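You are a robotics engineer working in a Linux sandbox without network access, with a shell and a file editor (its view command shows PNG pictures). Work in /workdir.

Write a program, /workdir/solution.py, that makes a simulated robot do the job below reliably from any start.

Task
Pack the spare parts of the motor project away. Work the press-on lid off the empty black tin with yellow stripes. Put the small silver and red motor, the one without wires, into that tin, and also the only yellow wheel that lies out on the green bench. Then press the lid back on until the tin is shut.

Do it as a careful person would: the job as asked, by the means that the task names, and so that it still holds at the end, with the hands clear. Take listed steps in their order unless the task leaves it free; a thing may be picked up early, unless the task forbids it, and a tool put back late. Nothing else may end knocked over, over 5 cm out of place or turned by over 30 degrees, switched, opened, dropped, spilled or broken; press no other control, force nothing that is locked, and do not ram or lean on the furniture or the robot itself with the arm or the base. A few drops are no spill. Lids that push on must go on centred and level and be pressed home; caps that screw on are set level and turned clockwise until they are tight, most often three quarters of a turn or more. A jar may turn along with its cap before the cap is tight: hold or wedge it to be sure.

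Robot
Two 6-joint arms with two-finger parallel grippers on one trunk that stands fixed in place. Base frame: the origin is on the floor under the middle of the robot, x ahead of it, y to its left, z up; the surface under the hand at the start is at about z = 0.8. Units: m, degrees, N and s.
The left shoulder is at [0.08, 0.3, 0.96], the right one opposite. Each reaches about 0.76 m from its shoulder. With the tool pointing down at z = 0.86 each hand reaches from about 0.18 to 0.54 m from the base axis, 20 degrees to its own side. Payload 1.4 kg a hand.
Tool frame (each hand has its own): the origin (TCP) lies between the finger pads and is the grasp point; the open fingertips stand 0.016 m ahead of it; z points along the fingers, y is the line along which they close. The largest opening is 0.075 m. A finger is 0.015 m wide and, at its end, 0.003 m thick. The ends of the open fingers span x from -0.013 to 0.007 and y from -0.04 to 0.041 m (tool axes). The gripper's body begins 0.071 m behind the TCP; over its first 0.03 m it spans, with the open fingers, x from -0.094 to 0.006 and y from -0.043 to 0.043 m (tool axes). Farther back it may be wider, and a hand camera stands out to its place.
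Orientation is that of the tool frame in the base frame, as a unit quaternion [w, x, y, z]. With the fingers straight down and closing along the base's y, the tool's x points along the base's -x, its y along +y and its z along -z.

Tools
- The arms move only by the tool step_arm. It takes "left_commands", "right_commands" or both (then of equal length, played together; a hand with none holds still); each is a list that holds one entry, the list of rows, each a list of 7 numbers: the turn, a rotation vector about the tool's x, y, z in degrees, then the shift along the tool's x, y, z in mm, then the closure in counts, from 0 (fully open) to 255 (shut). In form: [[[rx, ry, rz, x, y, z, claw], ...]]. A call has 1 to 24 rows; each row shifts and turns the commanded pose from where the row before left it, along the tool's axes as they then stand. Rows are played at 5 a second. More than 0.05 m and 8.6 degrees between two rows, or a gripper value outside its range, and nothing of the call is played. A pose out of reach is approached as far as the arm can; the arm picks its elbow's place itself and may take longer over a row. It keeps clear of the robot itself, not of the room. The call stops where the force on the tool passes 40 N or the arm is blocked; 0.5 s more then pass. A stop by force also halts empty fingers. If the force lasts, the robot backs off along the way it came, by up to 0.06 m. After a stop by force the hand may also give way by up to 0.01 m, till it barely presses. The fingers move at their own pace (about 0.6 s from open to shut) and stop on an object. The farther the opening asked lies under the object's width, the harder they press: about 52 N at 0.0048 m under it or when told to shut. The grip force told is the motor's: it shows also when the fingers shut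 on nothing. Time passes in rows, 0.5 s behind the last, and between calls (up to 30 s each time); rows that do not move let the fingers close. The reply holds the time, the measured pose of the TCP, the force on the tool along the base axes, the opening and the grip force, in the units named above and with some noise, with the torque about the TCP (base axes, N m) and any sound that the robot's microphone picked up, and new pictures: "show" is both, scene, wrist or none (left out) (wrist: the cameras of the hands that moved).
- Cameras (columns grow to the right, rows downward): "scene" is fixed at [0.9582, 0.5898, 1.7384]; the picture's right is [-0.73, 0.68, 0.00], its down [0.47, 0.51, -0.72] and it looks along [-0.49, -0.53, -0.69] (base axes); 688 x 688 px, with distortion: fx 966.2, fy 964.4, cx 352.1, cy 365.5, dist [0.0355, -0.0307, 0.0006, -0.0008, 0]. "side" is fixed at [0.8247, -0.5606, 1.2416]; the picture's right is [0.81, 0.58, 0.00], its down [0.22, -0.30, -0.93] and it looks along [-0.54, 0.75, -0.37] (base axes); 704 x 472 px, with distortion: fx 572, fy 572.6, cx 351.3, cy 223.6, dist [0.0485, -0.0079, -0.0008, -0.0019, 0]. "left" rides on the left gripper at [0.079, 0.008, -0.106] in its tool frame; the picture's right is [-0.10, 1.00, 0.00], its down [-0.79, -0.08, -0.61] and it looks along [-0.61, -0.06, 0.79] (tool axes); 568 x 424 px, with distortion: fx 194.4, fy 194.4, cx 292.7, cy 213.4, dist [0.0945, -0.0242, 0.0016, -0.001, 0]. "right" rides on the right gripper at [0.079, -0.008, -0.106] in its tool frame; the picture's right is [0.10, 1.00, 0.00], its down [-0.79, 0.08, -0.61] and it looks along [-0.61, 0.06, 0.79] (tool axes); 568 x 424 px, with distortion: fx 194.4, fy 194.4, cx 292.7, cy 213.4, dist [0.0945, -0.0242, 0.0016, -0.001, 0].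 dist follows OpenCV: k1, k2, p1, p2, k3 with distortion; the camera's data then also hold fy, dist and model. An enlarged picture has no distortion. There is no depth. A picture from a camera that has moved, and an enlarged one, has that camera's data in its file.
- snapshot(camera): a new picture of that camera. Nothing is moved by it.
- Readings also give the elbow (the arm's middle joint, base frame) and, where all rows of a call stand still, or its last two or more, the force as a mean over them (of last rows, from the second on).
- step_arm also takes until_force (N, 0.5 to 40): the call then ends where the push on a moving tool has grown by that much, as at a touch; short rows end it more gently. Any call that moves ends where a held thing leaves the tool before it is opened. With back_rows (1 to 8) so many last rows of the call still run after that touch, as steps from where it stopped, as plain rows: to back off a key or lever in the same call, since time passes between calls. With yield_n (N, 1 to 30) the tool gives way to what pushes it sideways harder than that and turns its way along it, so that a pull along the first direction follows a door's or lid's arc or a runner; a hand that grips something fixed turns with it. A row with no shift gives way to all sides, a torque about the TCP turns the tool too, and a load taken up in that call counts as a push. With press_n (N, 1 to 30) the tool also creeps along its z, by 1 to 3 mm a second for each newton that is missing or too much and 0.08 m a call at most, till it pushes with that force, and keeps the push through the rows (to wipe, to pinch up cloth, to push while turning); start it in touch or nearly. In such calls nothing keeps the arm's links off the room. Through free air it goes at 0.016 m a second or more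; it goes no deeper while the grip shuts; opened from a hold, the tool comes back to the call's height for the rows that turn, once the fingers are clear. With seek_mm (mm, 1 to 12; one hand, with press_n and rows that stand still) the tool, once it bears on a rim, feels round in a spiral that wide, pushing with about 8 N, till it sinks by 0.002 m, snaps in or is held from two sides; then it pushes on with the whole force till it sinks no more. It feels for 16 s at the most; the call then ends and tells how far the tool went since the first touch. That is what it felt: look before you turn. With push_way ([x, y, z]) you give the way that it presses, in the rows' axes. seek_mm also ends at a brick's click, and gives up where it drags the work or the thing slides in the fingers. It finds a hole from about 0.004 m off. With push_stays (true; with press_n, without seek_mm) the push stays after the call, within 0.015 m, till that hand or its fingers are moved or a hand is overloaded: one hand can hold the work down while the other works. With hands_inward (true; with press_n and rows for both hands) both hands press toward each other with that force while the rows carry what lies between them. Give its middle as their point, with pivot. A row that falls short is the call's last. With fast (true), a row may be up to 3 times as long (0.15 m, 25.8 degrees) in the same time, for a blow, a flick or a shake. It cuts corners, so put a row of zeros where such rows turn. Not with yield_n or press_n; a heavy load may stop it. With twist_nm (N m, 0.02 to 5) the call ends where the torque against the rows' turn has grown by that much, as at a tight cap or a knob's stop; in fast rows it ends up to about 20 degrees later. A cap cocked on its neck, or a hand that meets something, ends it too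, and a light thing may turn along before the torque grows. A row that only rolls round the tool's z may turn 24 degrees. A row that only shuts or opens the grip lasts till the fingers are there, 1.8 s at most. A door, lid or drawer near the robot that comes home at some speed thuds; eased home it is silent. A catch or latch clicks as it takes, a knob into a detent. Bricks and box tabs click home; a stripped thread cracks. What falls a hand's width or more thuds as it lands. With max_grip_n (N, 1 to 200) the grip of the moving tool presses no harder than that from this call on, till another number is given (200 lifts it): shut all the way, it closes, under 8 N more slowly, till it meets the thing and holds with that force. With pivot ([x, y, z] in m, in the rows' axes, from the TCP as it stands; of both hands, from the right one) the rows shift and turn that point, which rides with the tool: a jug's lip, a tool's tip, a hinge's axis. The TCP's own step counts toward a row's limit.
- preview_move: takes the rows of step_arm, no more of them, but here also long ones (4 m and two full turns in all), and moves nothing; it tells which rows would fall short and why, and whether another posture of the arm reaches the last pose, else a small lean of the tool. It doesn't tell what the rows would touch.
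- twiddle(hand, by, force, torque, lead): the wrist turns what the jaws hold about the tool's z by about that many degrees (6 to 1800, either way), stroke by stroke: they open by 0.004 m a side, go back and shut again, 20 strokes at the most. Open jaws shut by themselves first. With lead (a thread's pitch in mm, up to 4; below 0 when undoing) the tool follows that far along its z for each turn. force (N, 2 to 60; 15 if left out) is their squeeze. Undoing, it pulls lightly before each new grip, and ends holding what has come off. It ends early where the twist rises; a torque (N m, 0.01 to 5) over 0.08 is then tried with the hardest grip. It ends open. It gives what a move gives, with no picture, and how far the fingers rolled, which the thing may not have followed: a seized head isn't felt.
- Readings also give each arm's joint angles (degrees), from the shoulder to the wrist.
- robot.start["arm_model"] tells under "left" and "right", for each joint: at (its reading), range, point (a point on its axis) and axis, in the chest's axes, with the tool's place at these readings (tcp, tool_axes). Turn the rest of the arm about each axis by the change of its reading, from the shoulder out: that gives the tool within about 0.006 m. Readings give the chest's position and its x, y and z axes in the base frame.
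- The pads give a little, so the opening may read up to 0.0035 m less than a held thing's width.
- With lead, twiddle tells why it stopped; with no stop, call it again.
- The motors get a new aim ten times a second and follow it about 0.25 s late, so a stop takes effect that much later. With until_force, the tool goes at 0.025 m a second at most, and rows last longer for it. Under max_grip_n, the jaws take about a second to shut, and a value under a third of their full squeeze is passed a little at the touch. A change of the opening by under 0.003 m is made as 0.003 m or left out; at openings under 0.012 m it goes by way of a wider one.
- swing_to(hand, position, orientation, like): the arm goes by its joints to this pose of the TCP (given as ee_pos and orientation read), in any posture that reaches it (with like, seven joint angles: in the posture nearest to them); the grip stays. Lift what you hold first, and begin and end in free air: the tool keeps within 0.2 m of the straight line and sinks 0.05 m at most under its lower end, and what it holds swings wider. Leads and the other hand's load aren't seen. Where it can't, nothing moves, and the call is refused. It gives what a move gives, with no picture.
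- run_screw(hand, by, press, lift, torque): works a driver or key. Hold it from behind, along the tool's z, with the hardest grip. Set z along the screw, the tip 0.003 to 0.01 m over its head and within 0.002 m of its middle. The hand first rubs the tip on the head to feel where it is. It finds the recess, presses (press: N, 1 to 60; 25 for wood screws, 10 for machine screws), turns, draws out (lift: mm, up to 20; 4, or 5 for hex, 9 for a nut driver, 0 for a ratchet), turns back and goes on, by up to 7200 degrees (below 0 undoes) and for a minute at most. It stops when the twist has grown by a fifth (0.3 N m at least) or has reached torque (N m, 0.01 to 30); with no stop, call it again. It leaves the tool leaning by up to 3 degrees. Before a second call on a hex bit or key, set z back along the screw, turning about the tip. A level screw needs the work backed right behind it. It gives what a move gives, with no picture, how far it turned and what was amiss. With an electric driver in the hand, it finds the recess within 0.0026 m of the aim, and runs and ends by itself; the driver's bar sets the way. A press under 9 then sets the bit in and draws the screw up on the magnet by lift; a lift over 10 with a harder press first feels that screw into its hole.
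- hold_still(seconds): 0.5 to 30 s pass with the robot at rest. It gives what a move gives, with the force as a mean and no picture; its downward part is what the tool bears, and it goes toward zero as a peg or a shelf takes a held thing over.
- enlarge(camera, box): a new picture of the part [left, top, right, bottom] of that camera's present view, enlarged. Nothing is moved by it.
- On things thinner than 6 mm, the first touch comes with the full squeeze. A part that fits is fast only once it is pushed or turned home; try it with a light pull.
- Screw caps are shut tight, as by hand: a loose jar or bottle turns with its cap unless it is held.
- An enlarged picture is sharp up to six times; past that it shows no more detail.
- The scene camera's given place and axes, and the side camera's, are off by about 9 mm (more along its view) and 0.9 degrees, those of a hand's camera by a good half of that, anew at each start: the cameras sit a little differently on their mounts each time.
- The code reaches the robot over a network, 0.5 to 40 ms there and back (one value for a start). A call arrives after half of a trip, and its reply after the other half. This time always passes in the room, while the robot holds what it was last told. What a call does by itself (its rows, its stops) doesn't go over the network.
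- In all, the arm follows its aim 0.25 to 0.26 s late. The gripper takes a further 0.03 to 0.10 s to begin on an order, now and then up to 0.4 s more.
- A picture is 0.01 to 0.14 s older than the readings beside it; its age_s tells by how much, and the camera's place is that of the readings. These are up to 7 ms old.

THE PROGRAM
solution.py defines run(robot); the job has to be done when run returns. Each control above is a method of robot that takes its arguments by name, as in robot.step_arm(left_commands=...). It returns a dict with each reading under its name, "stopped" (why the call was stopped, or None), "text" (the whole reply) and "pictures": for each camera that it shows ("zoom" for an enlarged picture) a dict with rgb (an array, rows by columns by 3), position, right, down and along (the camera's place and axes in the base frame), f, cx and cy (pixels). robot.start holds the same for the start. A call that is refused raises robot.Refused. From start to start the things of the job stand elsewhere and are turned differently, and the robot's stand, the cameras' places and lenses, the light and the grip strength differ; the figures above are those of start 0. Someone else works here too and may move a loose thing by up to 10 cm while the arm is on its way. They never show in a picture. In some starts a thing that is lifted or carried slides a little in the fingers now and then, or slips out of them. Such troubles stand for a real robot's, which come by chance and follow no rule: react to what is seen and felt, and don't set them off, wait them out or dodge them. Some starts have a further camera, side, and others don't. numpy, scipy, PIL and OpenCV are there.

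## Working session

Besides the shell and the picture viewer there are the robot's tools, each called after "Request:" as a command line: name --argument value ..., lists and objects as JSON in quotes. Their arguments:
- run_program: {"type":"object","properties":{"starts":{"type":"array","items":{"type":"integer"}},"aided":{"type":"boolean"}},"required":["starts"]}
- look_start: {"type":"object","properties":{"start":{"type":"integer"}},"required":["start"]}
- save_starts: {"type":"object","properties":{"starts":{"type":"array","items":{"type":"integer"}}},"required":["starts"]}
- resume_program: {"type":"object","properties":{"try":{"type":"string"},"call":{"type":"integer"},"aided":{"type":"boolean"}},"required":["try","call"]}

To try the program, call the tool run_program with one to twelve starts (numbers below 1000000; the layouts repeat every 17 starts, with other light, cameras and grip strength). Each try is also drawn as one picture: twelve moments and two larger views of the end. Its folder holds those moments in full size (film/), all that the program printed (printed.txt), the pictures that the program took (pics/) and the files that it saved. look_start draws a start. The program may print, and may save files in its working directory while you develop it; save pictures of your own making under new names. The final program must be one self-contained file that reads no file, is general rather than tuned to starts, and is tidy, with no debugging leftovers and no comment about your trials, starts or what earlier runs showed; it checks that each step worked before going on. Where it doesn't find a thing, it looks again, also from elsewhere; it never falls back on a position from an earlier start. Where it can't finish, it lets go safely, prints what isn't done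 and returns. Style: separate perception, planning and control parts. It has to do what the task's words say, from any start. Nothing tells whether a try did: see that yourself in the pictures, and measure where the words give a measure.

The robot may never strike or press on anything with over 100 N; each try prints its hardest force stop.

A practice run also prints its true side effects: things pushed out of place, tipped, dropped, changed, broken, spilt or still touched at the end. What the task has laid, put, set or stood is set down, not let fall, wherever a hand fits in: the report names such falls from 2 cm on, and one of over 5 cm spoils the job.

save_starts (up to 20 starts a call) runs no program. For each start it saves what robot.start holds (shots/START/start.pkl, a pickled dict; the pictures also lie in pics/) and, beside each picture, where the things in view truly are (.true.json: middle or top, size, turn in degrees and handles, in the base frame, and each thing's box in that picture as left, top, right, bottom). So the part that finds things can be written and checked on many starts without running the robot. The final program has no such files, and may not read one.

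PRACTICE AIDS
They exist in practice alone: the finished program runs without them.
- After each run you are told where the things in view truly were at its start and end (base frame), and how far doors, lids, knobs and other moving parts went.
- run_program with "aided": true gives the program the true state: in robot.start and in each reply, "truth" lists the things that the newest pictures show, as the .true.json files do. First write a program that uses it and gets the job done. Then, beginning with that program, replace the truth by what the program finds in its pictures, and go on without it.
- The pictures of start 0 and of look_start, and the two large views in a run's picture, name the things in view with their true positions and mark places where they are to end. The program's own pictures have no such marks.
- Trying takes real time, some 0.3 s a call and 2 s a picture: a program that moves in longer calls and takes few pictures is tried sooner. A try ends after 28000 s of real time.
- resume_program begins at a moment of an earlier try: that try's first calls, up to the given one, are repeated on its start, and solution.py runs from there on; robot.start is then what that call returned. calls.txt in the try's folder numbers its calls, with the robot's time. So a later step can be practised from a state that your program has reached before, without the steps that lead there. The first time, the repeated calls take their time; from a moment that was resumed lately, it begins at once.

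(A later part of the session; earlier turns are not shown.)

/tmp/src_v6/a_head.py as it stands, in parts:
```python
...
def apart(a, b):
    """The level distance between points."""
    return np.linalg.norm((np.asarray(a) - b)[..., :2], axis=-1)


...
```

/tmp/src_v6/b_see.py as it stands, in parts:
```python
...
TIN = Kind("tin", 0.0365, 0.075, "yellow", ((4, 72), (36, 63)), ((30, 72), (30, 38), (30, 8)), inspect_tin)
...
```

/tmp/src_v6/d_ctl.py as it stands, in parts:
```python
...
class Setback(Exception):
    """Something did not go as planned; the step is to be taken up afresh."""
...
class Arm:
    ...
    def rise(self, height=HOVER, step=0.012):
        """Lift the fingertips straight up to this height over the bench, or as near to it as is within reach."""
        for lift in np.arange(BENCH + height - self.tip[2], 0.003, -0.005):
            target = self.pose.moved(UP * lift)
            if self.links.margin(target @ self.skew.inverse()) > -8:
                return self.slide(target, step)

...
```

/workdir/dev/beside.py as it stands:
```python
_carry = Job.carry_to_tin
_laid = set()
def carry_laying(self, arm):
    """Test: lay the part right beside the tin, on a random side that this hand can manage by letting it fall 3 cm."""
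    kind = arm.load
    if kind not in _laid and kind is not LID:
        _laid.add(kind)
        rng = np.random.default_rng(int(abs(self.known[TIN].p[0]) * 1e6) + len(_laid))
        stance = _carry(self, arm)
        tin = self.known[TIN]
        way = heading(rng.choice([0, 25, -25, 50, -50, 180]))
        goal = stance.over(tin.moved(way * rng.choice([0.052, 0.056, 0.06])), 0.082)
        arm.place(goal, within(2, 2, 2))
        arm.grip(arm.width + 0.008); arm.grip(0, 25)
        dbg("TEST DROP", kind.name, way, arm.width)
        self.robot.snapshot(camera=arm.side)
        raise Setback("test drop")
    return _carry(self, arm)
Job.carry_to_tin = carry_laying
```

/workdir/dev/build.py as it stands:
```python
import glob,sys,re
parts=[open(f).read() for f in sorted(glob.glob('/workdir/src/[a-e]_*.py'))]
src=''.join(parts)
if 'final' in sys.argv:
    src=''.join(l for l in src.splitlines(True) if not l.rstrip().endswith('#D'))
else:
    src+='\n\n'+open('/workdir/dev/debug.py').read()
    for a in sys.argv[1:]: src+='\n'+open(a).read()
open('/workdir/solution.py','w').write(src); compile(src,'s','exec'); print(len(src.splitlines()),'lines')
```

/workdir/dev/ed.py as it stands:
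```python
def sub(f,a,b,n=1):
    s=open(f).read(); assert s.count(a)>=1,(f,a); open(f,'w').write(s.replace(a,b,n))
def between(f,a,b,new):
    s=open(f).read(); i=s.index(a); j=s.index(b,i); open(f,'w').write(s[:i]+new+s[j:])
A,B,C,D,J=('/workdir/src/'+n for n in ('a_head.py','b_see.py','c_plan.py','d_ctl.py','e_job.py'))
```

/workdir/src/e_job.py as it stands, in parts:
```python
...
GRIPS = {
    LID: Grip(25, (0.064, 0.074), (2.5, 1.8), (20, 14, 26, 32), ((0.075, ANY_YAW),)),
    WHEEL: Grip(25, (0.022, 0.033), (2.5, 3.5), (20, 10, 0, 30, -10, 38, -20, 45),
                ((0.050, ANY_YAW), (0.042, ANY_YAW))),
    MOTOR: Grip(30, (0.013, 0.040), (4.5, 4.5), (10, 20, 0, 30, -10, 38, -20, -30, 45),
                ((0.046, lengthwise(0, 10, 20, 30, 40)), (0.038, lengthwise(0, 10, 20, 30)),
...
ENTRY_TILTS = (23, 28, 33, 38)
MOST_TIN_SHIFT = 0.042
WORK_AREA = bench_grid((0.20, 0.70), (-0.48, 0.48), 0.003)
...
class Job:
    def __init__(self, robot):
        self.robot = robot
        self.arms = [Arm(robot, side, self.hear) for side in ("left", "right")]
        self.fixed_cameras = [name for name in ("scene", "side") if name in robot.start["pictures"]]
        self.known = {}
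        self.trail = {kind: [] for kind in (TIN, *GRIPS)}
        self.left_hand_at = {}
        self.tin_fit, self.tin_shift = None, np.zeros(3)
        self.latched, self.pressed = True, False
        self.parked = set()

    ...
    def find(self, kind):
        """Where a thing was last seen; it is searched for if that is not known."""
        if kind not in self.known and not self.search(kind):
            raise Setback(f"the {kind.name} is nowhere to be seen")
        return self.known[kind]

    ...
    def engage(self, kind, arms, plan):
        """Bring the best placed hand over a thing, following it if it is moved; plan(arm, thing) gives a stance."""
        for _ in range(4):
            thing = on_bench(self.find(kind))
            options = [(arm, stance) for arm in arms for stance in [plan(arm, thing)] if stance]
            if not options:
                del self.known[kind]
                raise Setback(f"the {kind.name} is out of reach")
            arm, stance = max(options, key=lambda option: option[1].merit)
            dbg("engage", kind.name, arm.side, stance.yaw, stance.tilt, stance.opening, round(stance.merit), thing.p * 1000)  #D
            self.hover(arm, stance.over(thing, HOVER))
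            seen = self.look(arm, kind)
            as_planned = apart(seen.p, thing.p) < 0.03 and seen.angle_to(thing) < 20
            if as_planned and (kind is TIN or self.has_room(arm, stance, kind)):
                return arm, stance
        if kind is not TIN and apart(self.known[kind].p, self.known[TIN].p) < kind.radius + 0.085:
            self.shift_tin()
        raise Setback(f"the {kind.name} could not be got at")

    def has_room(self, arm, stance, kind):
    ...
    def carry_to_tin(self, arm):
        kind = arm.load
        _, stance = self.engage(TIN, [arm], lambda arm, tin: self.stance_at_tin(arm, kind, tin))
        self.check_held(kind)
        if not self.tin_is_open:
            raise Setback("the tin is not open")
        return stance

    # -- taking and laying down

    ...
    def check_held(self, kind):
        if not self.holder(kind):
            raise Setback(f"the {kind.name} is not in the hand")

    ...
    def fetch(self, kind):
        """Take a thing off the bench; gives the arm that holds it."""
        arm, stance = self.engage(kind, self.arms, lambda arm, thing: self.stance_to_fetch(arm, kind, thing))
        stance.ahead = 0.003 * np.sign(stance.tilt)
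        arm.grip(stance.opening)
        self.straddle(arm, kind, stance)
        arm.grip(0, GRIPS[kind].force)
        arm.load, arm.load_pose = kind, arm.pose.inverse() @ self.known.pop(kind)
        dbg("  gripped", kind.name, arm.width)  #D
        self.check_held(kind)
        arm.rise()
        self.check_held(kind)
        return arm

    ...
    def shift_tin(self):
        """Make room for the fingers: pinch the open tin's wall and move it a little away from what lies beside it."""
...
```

Request:
run_program --starts '[258,250,263,264,265,268]'

```text
start 258: the program ran to its end; ended at 293 s after 304 calls; force stops 0; side effects: none; picture: runs/051_start258/film.png
truly, at the start (base frame, m): empty wax polish tin middle [0.398, 0.161, 0.835], turned 42.0 degrees; spare motor middle [0.415, -0.102, 0.808], turned -90.0 degrees; push-on toy wheel middle [0.464, 0.305, 0.803], turned -139.0 degrees; lid middle [0.398, 0.161, 0.873], turned 42.0 degrees; wood offcut middle [0.53, -0.39, 0.805], turned -75.0 degrees; white motor lead middle [0.564, -0.202, 0.809]; sawn pine block middle [0.6, -0.335, 0.81], turned 5.0 degrees; lolly stick middle [0.503, 0.475, 0.801], turned -92.0 degrees; blue motor lead middle [0.583, -0.206, 0.809]; wood offcut middle [0.515, -0.48, 0.805], turned -35.0 degrees; wired motor middle [0.575, -0.173, 0.808], turned 90.0 degrees; hot glue stick middle [0.579, 0.431, 0.803], turned -171.0 degrees; lolly stick middle [0.525, 0.49, 0.801], turned -87.0 degrees; hot glue stick middle [0.596, 0.415, 0.803], turned 177.0 degrees; hot glue stick middle [0.617, 0.42, 0.803], turned 4.0 degrees; red push-in terminal middle [0.657, -0.259, 0.809], turned to 0.0 degrees (shut 0.0, open 90.0)
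truly, at the end (base frame, m): empty wax polish tin middle [0.398, 0.161, 0.835], turned 42.0 degrees; lid middle [0.398, 0.161, 0.873], turned 19.0 degrees; wood offcut middle [0.53, -0.39, 0.805], turned -75.0 degrees; lolly stick middle [0.503, 0.475, 0.801], turned -92.0 degrees; wood offcut middle [0.515, -0.48, 0.805], turned -35.0 degrees; lolly stick middle [0.525, 0.49, 0.801], turned -87.0 degrees; hot glue stick middle [0.579, 0.431, 0.803], turned -171.0 degrees; sawn pine block middle [0.6, -0.335, 0.81], turned 5.0 degrees; hot glue stick middle [0.596, 0.415, 0.803], turned 177.0 degrees; hot glue stick middle [0.617, 0.42, 0.803], turned 4.0 degrees; sanding block middle [0.56, -0.58, 0.815], turned -10.0 degrees; wood offcut middle [0.625, -0.47, 0.804], turned 5.0 degrees; wired motor middle [0.575, -0.173, 0.808], turned 90.0 degrees; red push-in terminal middle [0.657, -0.259, 0.809], turned to 0.0 degrees (shut 0.0, open 90.0); black push-in terminal middle [0.657, -0.241, 0.809], turned to 0.0 degrees (shut 0.0, open 90.0); battery box switch middle [0.676, -0.25, 0.83], slid to -0.0 (shut 0.0, open 0.008)
truly, parts that move: red push-in terminal turns from 0 (shut) to 90 (open) degrees: 0 at the start, 0 to 0 on the way, 0 at the end; black push-in terminal turns from 0 (shut) to 90 (open) degrees: 0 at the start, 0 to 0 on the way, 0 at the end; battery box switch slides from 0 (shut) to 8 (open) mm: -0 at the start, -0 to -0 on the way, -0 at the end; red spare motor shaft turns from 0 (shut) to 360 (open) degrees: 0 at the start, 0 to 0 on the way, -0 at the end; pinwheel pin turns from 0 (shut) to 360 (open) degrees: 0 at the start, 0 to 0 on the way, 0 at the end; glue gun trigger slides from 0 (shut) to 12 (open) mm: -0 at the start,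 -0 to -0 on the way, -0 at the end; wired motor shaft turns from 0 (shut) to 360 (open) degrees: 0 at the start, 0 to 0 on the way, 0 at the end
100 dot 100
[284]   seat offset [ 0.6  -0.27  2.99]
[287]     see tin #103 [398.1 161.  805.2] lean 0.5 rim 62 band 100 foot 85 flank 100 lid 48 dot 100
[287]   lid offset [ 0.02 -0.21  0.82]
[296]   press 5 [ 0.31 -1.45 73.49]
[297]   press 12 [-0.75 -1.96 72.67]
[298]     heard snap
[298]   press 18 [-1.81 -1.73 70.45]
[302]     see tin #104 [397.3 162.  803.3] lean 0.5 rim 100 band 100 foot 93 flank 100 lid 100 dot 100
[302]   lid offset [ 0.11 -0.12 -0.13]
[302] DONE pressing the lid on
The parts are packed and the tin is shut.
calls 304 t 292.6 looks 74 place: n 29 iters 0.7 unsettled 0
.......................................................................................................................................................................................................................................................................................................................................................................................................................................................................................................................................................................................................................................................................................................................................................................................................................................................................................................................................................................................................................................................................................................................................................................................................................................................................................................................................................................................................................................................................................................................................................................................................................................................................................................................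.....................................................................................................................................................................................................................................................

start 250: the program ran to its end; ended at 452 s after 469 calls; force stops 0; side effects: none; picture: runs/051_start250/film.png
truly, at the start (base frame, m): empty wax polish tin middle [0.377, 0.163, 0.835], turned 0.0 degrees; spare motor middle [0.415, -0.052, 0.808], turned -90.0 degrees; push-on toy wheel middle [0.281, 0.179, 0.803], turned 69.0 degrees; lid middle [0.377, 0.163, 0.873], turned 0.0 degrees; wood offcut middle [0.53, -0.34, 0.805], turned -75.0 degrees; wood offcut middle [0.515, -0.43, 0.805], turned -35.0 degrees; white motor lead end middle [0.552, -0.179, 0.801], turned 26.0 degrees; sawn pine block middle [0.6, -0.285, 0.81], turned 5.0 degrees; lolly stick middle [0.503, 0.525, 0.801], turned -92.0 degrees; wired motor middle [0.575, -0.123, 0.808], turned 90.0 degrees; hot glue stick middle [0.579, 0.481, 0.803], turned -171.0 degrees; toy phone bottle middle [0.568, 0.097, 0.81], turned 87.0 degrees; lolly stick middle [0.525, 0.54, 0.801], turned -87.0 degrees; red push-in terminal middle [0.657, -0.209, 0.809], turned to 0.0 degrees (shut 0.0, open 90.0); sanding block middle [0.56, -0.53, 0.815], turned -10.0 degrees; black push-in terminal middle [0.657, -0.191, 0.809], turned to 0.0 degrees (shut 0.0, open 90.0)
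truly, at the end (base frame, m): empty wax polish tin middle [0.331, 0.167, 0.835], turned -7.0 degrees; lid middle [0.331, 0.167, 0.873], turned -40.0 degrees; wood offcut middle [0.515, -0.43, 0.805], turned -35.0 degrees; wood offcut middle [0.53, -0.34, 0.805], turned -75.0 degrees; lolly stick middle [0.503, 0.525, 0.801], turned -92.0 degrees; lolly stick middle [0.525, 0.54, 0.801], turned -87.0 degrees; hot glue stick middle [0.579, 0.481, 0.803], turned -171.0 degrees; sanding block middle [0.56, -0.53, 0.815], turned -10.0 degrees; sawn pine block middle [0.6, -0.285, 0.81], turned 5.0 degrees; hot glue stick middle [0.596, 0.465, 0.803], turned 177.0 degrees; white motor lead end middle [0.552, -0.179, 0.801], turned 26.0 degrees; hot glue stick middle [0.617, 0.47, 0.803], turned 4.0 degrees; wired motor middle [0.575, -0.123, 0.808], turned 90.0 degrees; toy phone bottle middle [0.568, 0.097, 0.81], turned 87.0 degrees; red push-in terminal middle [0.657, -0.209, 0.809], turned to 0.0 degrees (shut 0.0, open 90.0); black push-in terminal middle [0.657, -0.191, 0.809], turned to 0.0 degrees (shut 0.0, open 90.0)
truly, parts that move: red push-in terminal turns from 0 (shut) to 90 (open) degrees: 0 at the start, 0 to 0 on the way, 0 at the end; black push-in terminal turns from 0 (shut) to 90 (open) degrees: 0 at the start, 0 to 0 on the way, 0 at the end; battery box switch slides from 0 (shut) to 8 (open) mm: -0 at the start, -0 to -0 on the way, -0 at the end; red spare motor shaft turns from 0 (shut) to 360 (open) degrees: 0 at the start, 0 to 0 on the way, -0 at the end; pinwheel pin turns from 0 (shut) to 360 (open) degrees: 0 at the start, 0 to 0 on the way, 0 at the end; wired motor shaft turns from 0 (shut) to 360 (open) degrees: 0 at the start, 0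 to 0 on the way, 0 at the end
 offset [0.03 0.26 2.32]
[455]     see tin #202 [330.8 166.7 803.2] lean 0.0 rim 99 band 100 foot 88 flank 32 dot 100
[455]   lid offset [-0.    0.21  1.24]
[460]   press 5 [-0.43 -0.29 75.55]
[461]   press 12 [-1.26 -0.08 74.54]
[462]   press 18 [-2.44  1.18 72.91]
[463]     heard snap
[463]   press 24 [-4.79  2.02 70.25]
[467]     see tin #203 [330.3 165.4 803.4] lean 0.0 rim 99 band 100 foot 95 flank 27 lid 74 dot 100
[467]   lid offset [-0.09  0.01  0.11]
[467] DONE pressing the lid on
The parts are packed and the tin is shut.
calls 469 t 451.8 looks 143 place: n 37 iters 0.7 unsettled 0
..........................................................................................................................................................................................................................................................................................................................................................................................................................................................................................................................................................................................................................................................................................................................................................................................................................................................................................................................................................................................................................................................................................................................................................................................................................................................................................................................................................................................................................................................................................................................................................................................................................................................................................................................................................................................................................................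..................................................................................................................................

start 263: the program ran to its end; ended at 578 s after 638 calls; force stops 0; side effects: none; picture: runs/051_start263/film.png
truly, at the start (base frame, m): empty wax polish tin middle [0.443, 0.076, 0.835], turned -42.0 degrees; spare motor middle [0.465, -0.052, 0.808], turned -90.0 degrees; push-on toy wheel middle [0.343, 0.195, 0.803], turned -132.0 degrees; wood offcut middle [0.58, -0.34, 0.805], turned -75.0 degrees; lid middle [0.443, 0.076, 0.873], turned -42.0 degrees; sawn pine block middle [0.65, -0.285, 0.81], turned 5.0 degrees; white motor lead middle [0.614, -0.152, 0.809]; lolly stick middle [0.553, 0.525, 0.801], turned -92.0 degrees; blue motor lead middle [0.633, -0.156, 0.809]; wired motor middle [0.625, -0.123, 0.808], turned 90.0 degrees; hot glue stick middle [0.629, 0.481, 0.803], turned -171.0 degrees; lolly stick middle [0.575, 0.54, 0.801], turned -87.0 degrees; hot glue stick middle [0.646, 0.465, 0.803], turned 177.0 degrees; toy phone bottle middle [0.618, 0.097, 0.81], turned 87.0 degrees; wood offcut middle [0.675, -0.42, 0.804], turned 5.0 degrees; sanding block middle [0.61, -0.53, 0.815], turned -10.0 degrees
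truly, at the end (base frame, m): empty wax polish tin middle [0.401, 0.092, 0.835], turned -47.0 degrees; wood offcut middle [0.565, -0.43, 0.805], turned -35.0 degrees; lid middle [0.401, 0.092, 0.873], turned -63.0 degrees; wood offcut middle [0.58, -0.34, 0.805], turned -75.0 degrees; lolly stick middle [0.553, 0.525, 0.801], turned -92.0 degrees; lolly stick middle [0.575, 0.54, 0.801], turned -87.0 degrees; hot glue stick middle [0.629, 0.481, 0.803], turned -171.0 degrees; sanding block middle [0.61, -0.53, 0.815], turned -10.0 degrees; sawn pine block middle [0.65, -0.285, 0.81], turned 5.0 degrees; hot glue stick middle [0.646, 0.465, 0.803], turned 177.0 degrees; wood offcut middle [0.675, -0.42, 0.804], turned 5.0 degrees; hot glue stick middle [0.667, 0.47, 0.803], turned 4.0 degrees; white motor lead middle [0.614, -0.152, 0.809]; blue motor lead middle [0.633, -0.156, 0.809]; wired motor middle [0.625, -0.123, 0.808], turned 90.0 degrees; toy phone bottle middle [0.618, 0.097, 0.81], turned 87.0 degrees
truly, parts that move: red push-in terminal turns from 0 (shut) to 90 (open) degrees: 0 at the start, 0 to 0 on the way, 0 at the end; black push-in terminal turns from 0 (shut) to 90 (open) degrees: 0 at the start, 0 to 0 on the way, 0 at the end; battery box switch slides from 0 (shut) to 8 (open) mm: -0 at the start, -0 to -0 on the way, -0 at the end; red spare motor shaft turns from 0 (shut) to 360 (open) degrees: 0 at the start, 0 to 0 on the way, 0 at the end; pinwheel pin turns from 0 (shut) to 360 (open) degrees: 0 at the start, 0 to 0 on the way, 0 at the end; wired motor shaft turns from 0 (shut) to 360 (open) degrees: 0 at the start, 0 to 0 on the way, 0 at the end
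 76 flank 76 dot 100
[620]   seat offset [-0.24 -0.05  2.21]
[623]     see tin #311 [394.4  83.3 810. ] lean 0.1 rim 92 band 100 foot 71 flank 73 dot 100
[623]   lid offset [-0.35  0.14  1.29]
[630]   press 5 [ 0.24 -1.57 73.91]
[631]   press 12 [-1.35 -0.89 72.07]
[632]     heard snap
[632]   press 18 [-2.14 -0.73 69.88]
[636]     see tin #312 [394.1  82.5 809.8] lean 0.1 rim 95 band 100 foot 74 flank 73 lid 100 dot 100
[636]   lid offset [-0.    0.09  0.07]
[636] DONE pressing the lid on
The parts are packed and the tin is shut.
calls 638 t 578.4 looks 221 place: n 38 iters 0.7 unsettled 1
.........................................................................................................................................................................................................................................................................................................................................................................................................................................................................................................................................................................................................................................................................................................................................................................................................................................................................................................................................................................................................................................................................................................................................................................................................................................................................................................................................................................................................................................................................................................................................................................................................................................................................................................................................................................................................................................................................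...................................................................................................

start 264: the program ran to its end; ended at 348 s after 384 calls; force stops 0; side effects: none; picture: runs/051_start264/film.png
truly, at the start (base frame, m): empty wax polish tin middle [0.366, 0.089, 0.835], turned -28.0 degrees; spare motor middle [0.465, -0.102, 0.808], turned -90.0 degrees; push-on toy wheel middle [0.395, 0.314, 0.803], turned 13.0 degrees; lid middle [0.366, 0.089, 0.873], turned -28.0 degrees; wood offcut middle [0.58, -0.39, 0.805], turned -75.0 degrees; white motor lead middle [0.614, -0.202, 0.809]; lolly stick middle [0.553, 0.475, 0.801], turned -92.0 degrees; wood offcut middle [0.565, -0.48, 0.805], turned -35.0 degrees; sawn pine block middle [0.65, -0.335, 0.81], turned 5.0 degrees; wired motor middle [0.625, -0.173, 0.808], turned 90.0 degrees; lolly stick middle [0.575, 0.49, 0.801], turned -87.0 degrees; hot glue stick middle [0.629, 0.431, 0.803], turned -171.0 degrees; hot glue stick middle [0.646, 0.415, 0.803], turned 177.0 degrees; hot glue stick middle [0.667, 0.42, 0.803], turned 4.0 degrees; red push-in terminal middle [0.707, -0.259, 0.809], turned to 0.0 degrees (shut 0.0, open 90.0); black push-in terminal middle [0.707, -0.241, 0.809], turned to 0.0 degrees (shut 0.0, open 90.0)
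truly, at the end (base frame, m): empty wax polish tin middle [0.366, 0.088, 0.835], turned -27.0 degrees; lolly stick middle [0.553, 0.475, 0.801], turned -92.0 degrees; wood offcut middle [0.58, -0.39, 0.805], turned -75.0 degrees; wood offcut middle [0.565, -0.48, 0.805], turned -35.0 degrees; lid middle [0.366, 0.088, 0.873], turned -12.0 degrees; lolly stick middle [0.575, 0.49, 0.801], turned -87.0 degrees; hot glue stick middle [0.629, 0.431, 0.803], turned -171.0 degrees; sawn pine block middle [0.65, -0.335, 0.81], turned 5.0 degrees; hot glue stick middle [0.646, 0.415, 0.803], turned 177.0 degrees; white motor lead middle [0.614, -0.202, 0.809]; hot glue stick middle [0.667, 0.42, 0.803], turned 4.0 degrees; sanding block middle [0.61, -0.58, 0.815], turned -10.0 degrees; wired motor middle [0.625, -0.173, 0.808], turned 90.0 degrees; wood offcut middle [0.675, -0.47, 0.804], turned 5.0 degrees; red push-in terminal middle [0.707, -0.259, 0.809], turned to 0.0 degrees (shut 0.0, open 90.0); plywood base board middle [0.61, 0.65, 0.804], turned -86.0 degrees
truly, parts that move: red push-in terminal turns from 0 (shut) to 90 (open) degrees: 0 at the start, 0 to 0 on the way, 0 at the end; black push-in terminal turns from 0 (shut) to 90 (open) degrees: 0 at the start, 0 to 0 on the way, 0 at the end; battery box switch slides from 0 (shut) to 8 (open) mm: -0 at the start, -0 to -0 on the way, -0 at the end; red spare motor shaft turns from 0 (shut) to 360 (open) degrees: 0 at the start, 0 to 0.1 on the way, 0.1 at the end; pinwheel pin turns from 0 (shut) to 360 (open) degrees: 0 at the start, 0 to 0 on the way, 0 at the end; wired motor shaft turns from 0 (shut) to 360 (open) degrees: 0 at the start, 0 to 0 on the way, 0 at the end
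 93 flank 72 dot 100
[369]   seat offset [-0.15 -0.11  3.  ]
[372]     see tin #180 [363.5  93.6 801.3] lean 0.3 rim 64 band 100 foot 95 flank 64 lid 100 dot 100
[372]   lid offset [ 0.4  -0.21  0.52]
[376]   press 5 [ 0.96  1.46 73.31]
[377]   press 12 [ 0.52  2.36 72.59]
[378]     heard snap
[378]   press 18 [ 0.72  2.86 71.09]
[382]     see tin #181 [363.8  94.2 800.1] lean 0.4 rim 98 band 100 foot 90 flank 74 dot 100
[382]   lid offset [ 0.44 -0.25 -0.58]
[382] DONE pressing the lid on
The parts are packed and the tin is shut.
calls 384 t 347.7 looks 134 place: n 29 iters 0.7 unsettled 0
.........................................................................................................................................................................................................................................................................................................................................................................................................................................................................................................................................................................................................................................................................................................................................................................................................................................................................................................................................................................................................................................................................................................................................................................................................................................................................................................................................................................................................................................................................................................................................................................................................................................................................................................................................................................................................................................................................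...................................................................................................

start 265: the program ran to its end; ended at 262 s after 352 calls; force stops 0; side effects: none; picture: runs/051_start265/film.png
truly, at the start (base frame, m): empty wax polish tin middle [0.45, 0.126, 0.835], turned -172.0 degrees; spare motor middle [0.515, -0.102, 0.808], turned -90.0 degrees; push-on toy wheel middle [0.531, 0.239, 0.803], turned -97.0 degrees; lid middle [0.45, 0.126, 0.873], turned -172.0 degrees; red spare motor shaft middle [0.515, -0.121, 0.807], turned to 0.0 degrees (shut 0.0, open 360.0); lolly stick middle [0.603, 0.475, 0.801], turned -92.0 degrees; white motor lead middle [0.664, -0.202, 0.809]; lolly stick middle [0.625, 0.49, 0.801], turned -87.0 degrees; wired motor middle [0.675, -0.173, 0.808], turned 90.0 degrees; sawn pine block middle [0.7, -0.335, 0.81], turned 5.0 degrees; hot glue stick middle [0.679, 0.431, 0.803], turned -171.0 degrees; hot glue stick middle [0.696, 0.415, 0.803], turned 177.0 degrees; hot glue stick middle [0.717, 0.42, 0.803], turned 4.0 degrees; red push-in terminal middle [0.757, -0.259, 0.809], turned to 0.0 degrees (shut 0.0, open 90.0); black push-in terminal middle [0.757, -0.241, 0.809], turned to 0.0 degrees (shut 0.0, open 90.0); toy phone bottle middle [0.668, 0.047, 0.81], turned 87.0 degrees
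truly, at the end (base frame, m): empty wax polish tin middle [0.45, 0.126, 0.835], turned -172.0 degrees; spare motor middle [0.516, 0.155, 0.808], turned -152.0 degrees; push-on toy wheel middle [0.531, 0.239, 0.803], turned -97.0 degrees; lid middle [0.452, 0.317, 0.802], turned -146.0 degrees; red spare motor shaft middle [0.532, 0.164, 0.807], turned to -0.0 degrees (shut 0.0, open 360.0); lolly stick middle [0.603, 0.475, 0.801], turned -92.0 degrees; wood offcut middle [0.615, -0.48, 0.805], turned -35.0 degrees; lolly stick middle [0.625, 0.49, 0.801], turned -87.0 degrees; hot glue stick middle [0.679, 0.431, 0.803], turned -171.0 degrees; sawn pine block middle [0.7, -0.335, 0.81], turned 5.0 degrees; white motor lead middle [0.664, -0.202, 0.809]; hot glue stick middle [0.696, 0.415, 0.803], turned 177.0 degrees; blue motor lead middle [0.683, -0.206, 0.809]; sanding block middle [0.66, -0.58, 0.815], turned -10.0 degrees; hot glue stick middle [0.717, 0.42, 0.803], turned 4.0 degrees; wired motor middle [0.675, -0.173, 0.808], turned 90.0 degrees
truly, parts that move: red spare motor shaft turns from 0 (shut) to 360 (open) degrees: 0 at the start, 0 to 0 on the way, -0 at the end; red push-in terminal turns from 0 (shut) to 90 (open) degrees: 0 at the start, 0 to 0 on the way, 0 at the end; black push-in terminal turns from 0 (shut) to 90 (open) degrees: 0 at the start, 0 to 0 on the way, 0 at the end; pinwheel pin turns from 0 (shut) to 360 (open) degrees: 0 at the start, 0 to 0 on the way, 0 at the end; battery box switch slides from 0 (shut) to 8 (open) mm: -0 at the start, -0 to -0 on the way, -0 at the end; wired motor shaft turns from 0 (shut) to 360 (open) degrees: 0 at the start, 0 to 0 on the way, 0 at the end; glue gun trigger slides from 0 (shut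) to 12 (open) mm: -0 at the start, -0 to -0 on the way, -0 at the end
 see motor #224 None None None
[340]     see motor #225 None None None
[340] engage motor left 260 -20 0.054 -46 [500.31 160.65 800.  ]
[342]     see motor #226 [521.  143.  819.6] lean 0.0 cap 80 outline 88
[344]     see tin #228 [458.1 111.  819.7] lean 8.6 rim 96 foot 84 mouth 100
[344]   room -0.005319527730862139
[344] engage motor left 160 30 0.046 -873 [520.98 143.02 800.  ]
[346]     see motor #229 None None None
Setback: the motor is not where it was
Not done: putting the motor in, putting the wheel in, pressing the lid on
calls 352 t 262.0 looks 158 place: n 7 iters 0.7 unsettled 0
..................................................................................................................................................................................................................................................................................................................................................................................................................................................................................................................................................................................................................................................................................................................................................................................................................................................................................................................................................................................................................................................................................................................................................................................................................................................................................................................................................................................................................................................................................................................................................................................................................................................................................................................................................................................................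..........................................................................................................................................................................

start 268: the program ran to its end; ended at 347 s after 334 calls; force stops 0; side effects: none; picture: runs/051_start268/film.png
truly, at the start (base frame, m): empty wax polish tin middle [0.338, 0.078, 0.835], turned 163.0 degrees; spare motor middle [0.465, -0.102, 0.808], turned -90.0 degrees; push-on toy wheel middle [0.474, 0.262, 0.803], turned -37.0 degrees; wood offcut middle [0.58, -0.39, 0.805], turned -75.0 degrees; lid middle [0.338, 0.078, 0.873], turned 163.0 degrees; lolly stick middle [0.553, 0.475, 0.801], turned -92.0 degrees; white motor lead middle [0.614, -0.202, 0.809]; wood offcut middle [0.565, -0.48, 0.805], turned -35.0 degrees; sawn pine block middle [0.65, -0.335, 0.81], turned 5.0 degrees; blue motor lead middle [0.633, -0.206, 0.809]; lolly stick middle [0.575, 0.49, 0.801], turned -87.0 degrees; wired motor middle [0.625, -0.173, 0.808], turned 90.0 degrees; hot glue stick middle [0.629, 0.431, 0.803], turned -171.0 degrees; hot glue stick middle [0.646, 0.415, 0.803], turned 177.0 degrees; hot glue stick middle [0.667, 0.42, 0.803], turned 4.0 degrees; red push-in terminal middle [0.707, -0.259, 0.809], turned to 0.0 degrees (shut 0.0, open 90.0)
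truly, at the end (base frame, m): empty wax polish tin middle [0.337, 0.078, 0.835], turned 165.0 degrees; lolly stick middle [0.553, 0.475, 0.801], turned -92.0 degrees; wood offcut middle [0.58, -0.39, 0.805], turned -75.0 degrees; wood offcut middle [0.565, -0.48, 0.805], turned -35.0 degrees; lid middle [0.337, 0.078, 0.873], turned -169.0 degrees; lolly stick middle [0.575, 0.49, 0.801], turned -87.0 degrees; hot glue stick middle [0.629, 0.431, 0.803], turned -171.0 degrees; sawn pine block middle [0.65, -0.335, 0.81], turned 5.0 degrees; hot glue stick middle [0.646, 0.415, 0.803], turned 177.0 degrees; hot glue stick middle [0.667, 0.42, 0.803], turned 4.0 degrees; sanding block middle [0.61, -0.58, 0.815], turned -10.0 degrees; wired motor middle [0.625, -0.173, 0.808], turned 90.0 degrees; wood offcut middle [0.675, -0.47, 0.804], turned 5.0 degrees; plywood base board middle [0.61, 0.65, 0.804], turned -86.0 degrees; hot glue stick middle [0.75, 0.431, 0.82], turned 0.0 degrees; battery box middle [0.739, -0.25, 0.813], turned -90.0 degrees
truly, parts that move: red push-in terminal turns from 0 (shut) to 90 (open) degrees: 0 at the start, 0 to 0 on the way, 0 at the end; black push-in terminal turns from 0 (shut) to 90 (open) degrees: 0 at the start, 0 to 0 on the way, 0 at the end; battery box switch slides from 0 (shut) to 8 (open) mm: -0 at the start, -0 to -0 on the way, -0 at the end; red spare motor shaft turns from 0 (shut) to 360 (open) degrees: 0 at the start, 0 to 0.2 on the way, 0.2 at the end; pinwheel pin turns from 0 (shut) to 360 (open) degrees: 0 at the start, 0 to 0 on the way, 0 at the end; wired motor shaft turns from 0 (shut) to 360 (open) degrees: 0 at the start, 0 to 0 on the way, 0 at the end
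foot 93 flank 93 dot 100
[317]   seat offset [0.34 0.25 2.25]
[320]     see tin #124 [336.5  79.2 803.7] lean 0.1 rim 82 band 100 foot 88 flank 91 dot 100
[320]   lid offset [ 0.89 -0.29  0.62]
[326]   press 5 [ 1.1   0.59 74.98]
[327]   press 12 [ 0.12  0.63 73.85]
[328]     heard snap
[328]   press 18 [-0.37  1.18 72.01]
[332]     see tin #125 [336.5  79.4 803.5] lean 0.1 rim 83 band 100 foot 90 flank 91 lid 100 dot 100
[332]   lid offset [ 0.52 -0.31 -0.58]
[332] DONE pressing the lid on
The parts are packed and the tin is shut.
calls 334 t 346.7 looks 89 place: n 30 iters 0.7 unsettled 0
.........................................................................................................................................................................................................................................................................................................................................................................................................................................................................................................................................................................................................................................................................................................................................................................................................................................................................................................................................................................................................................................................................................................................................................................................................................................................................................................................................................................................................................................................................................................................................................................................................................................................................................................................................................................................................................................................................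...................................................................................................
```

```bash
cd /workdir && grep -n "TEST DROP\|Setback\|taken to be\|shift\|pinched\|FELL\|engage" runs/051_start265/printed.txt | cut -c1-110 | tail -32; PYTHONPATH=dev python3 - <<'E'
from ed import *
sub(J,'''        if kind is not TIN and apart(self.known[kind].p, self.known[TIN].p) < kind.radius + 0.085:
            self.shift_tin()
        raise Setback(f"the {kind.name} could not be got at")
''','''        raise Setback(f"the {kind.name} cannot be got at")
''')
sub(J,'''        """Take a thing off the bench; gives the arm that holds it."""
''','''        """Take a thing off the bench; gives the arm that holds it. The more often that fails, the more room it gets."""
        if apart(self.find(kind).p, self.find(TIN).p) - kind.radius < min(0.04 + 0.025 * self.misses[kind], 0.09):
            self.shift_tin()
        self.misses[kind] += 1
''')
sub(J,'''        self.check_held(kind)
        arm.rise()
        self.check_held(kind)
        return arm
''','''        self.check_held(kind)
        self.misses[kind] = 0
        arm.rise()
        self.check_held(kind)
        return arm
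''')
sub(J,'''        self.left_hand_at = {}
''','''        self.misses = dict.fromkeys(GRIPS, 0)
        self.left_hand_at = {}
''')
sub(J,'MOST_TIN_SHIFT = 0.042','MOST_TIN_SHIFT = 0.038')
E
for f in src/*.py; do awk -v f=$f 'length>120 && !/#D$/ {print f":"NR}' $f; done; python3 dev/build.py dev/beside.py
```

```text
7:[14] engage tin left -30 20 0.075 46 [448.91 113.56 800.  ]
26:[61] engage motor right -10 30 0.046 167 [ 500.78 -100.69  800.  ]
38:[82] engage tin right 50 38 0.075 37 [446.37 123.25 800.  ]
40:[89] TEST DROP motor [0.91 0.42 0.  ] 0.0
41:Setback: test drop
62:[122] engage motor left 100 20 0.054 -16 [528.72 181.52 800.  ]
66:[128] engage motor left 190 30 0.046 -866 [521.45 156.14 800.  ]
68:Setback: the motor is not where it was
80:[152] engage motor left 260 -20 0.054 -49 [501.16 159.38 800.  ]
84:[156] engage motor left 150 20 0.046 -869 [521.11 142.64 800.  ]
87:Setback: the motor is not where it was
101:[183] engage motor left 160 10 0.046 139 [499.74 160.97 800.  ]
104:Setback: the motor is not where it was
118:[209] engage motor left 160 10 0.046 125 [501.33 159.   800.  ]
121:Setback: the motor is not where it was
135:[235] engage motor left 260 -20 0.054 -46 [497.5  164.04 800.  ]
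137:[238] engage motor left 200 20 0.046 -867 [521.75 145.   800.  ]
140:Setback: the motor is not where it was
153:[263] engage motor left 260 -10 0.054 -43 [498.55 163.08 800.  ]
155:[265] engage motor left 170 20 0.046 -869 [522.79 142.21 800.  ]
157:Setback: the motor is not where it was
169:[288] engage motor left 160 10 0.046 114 [500.25 160.63 800.  ]
172:Setback: the motor is not where it was
186:[314] engage motor left 160 10 0.046 102 [500.11 160.47 800.  ]
189:Setback: the motor is not where it was
203:[340] engage motor left 260 -20 0.054 -46 [500.31 160.65 800.  ]
207:[344] engage motor left 160 30 0.046 -873 [520.98 143.02 800.  ]
209:Setback: the motor is not where it was
1763 lines
```

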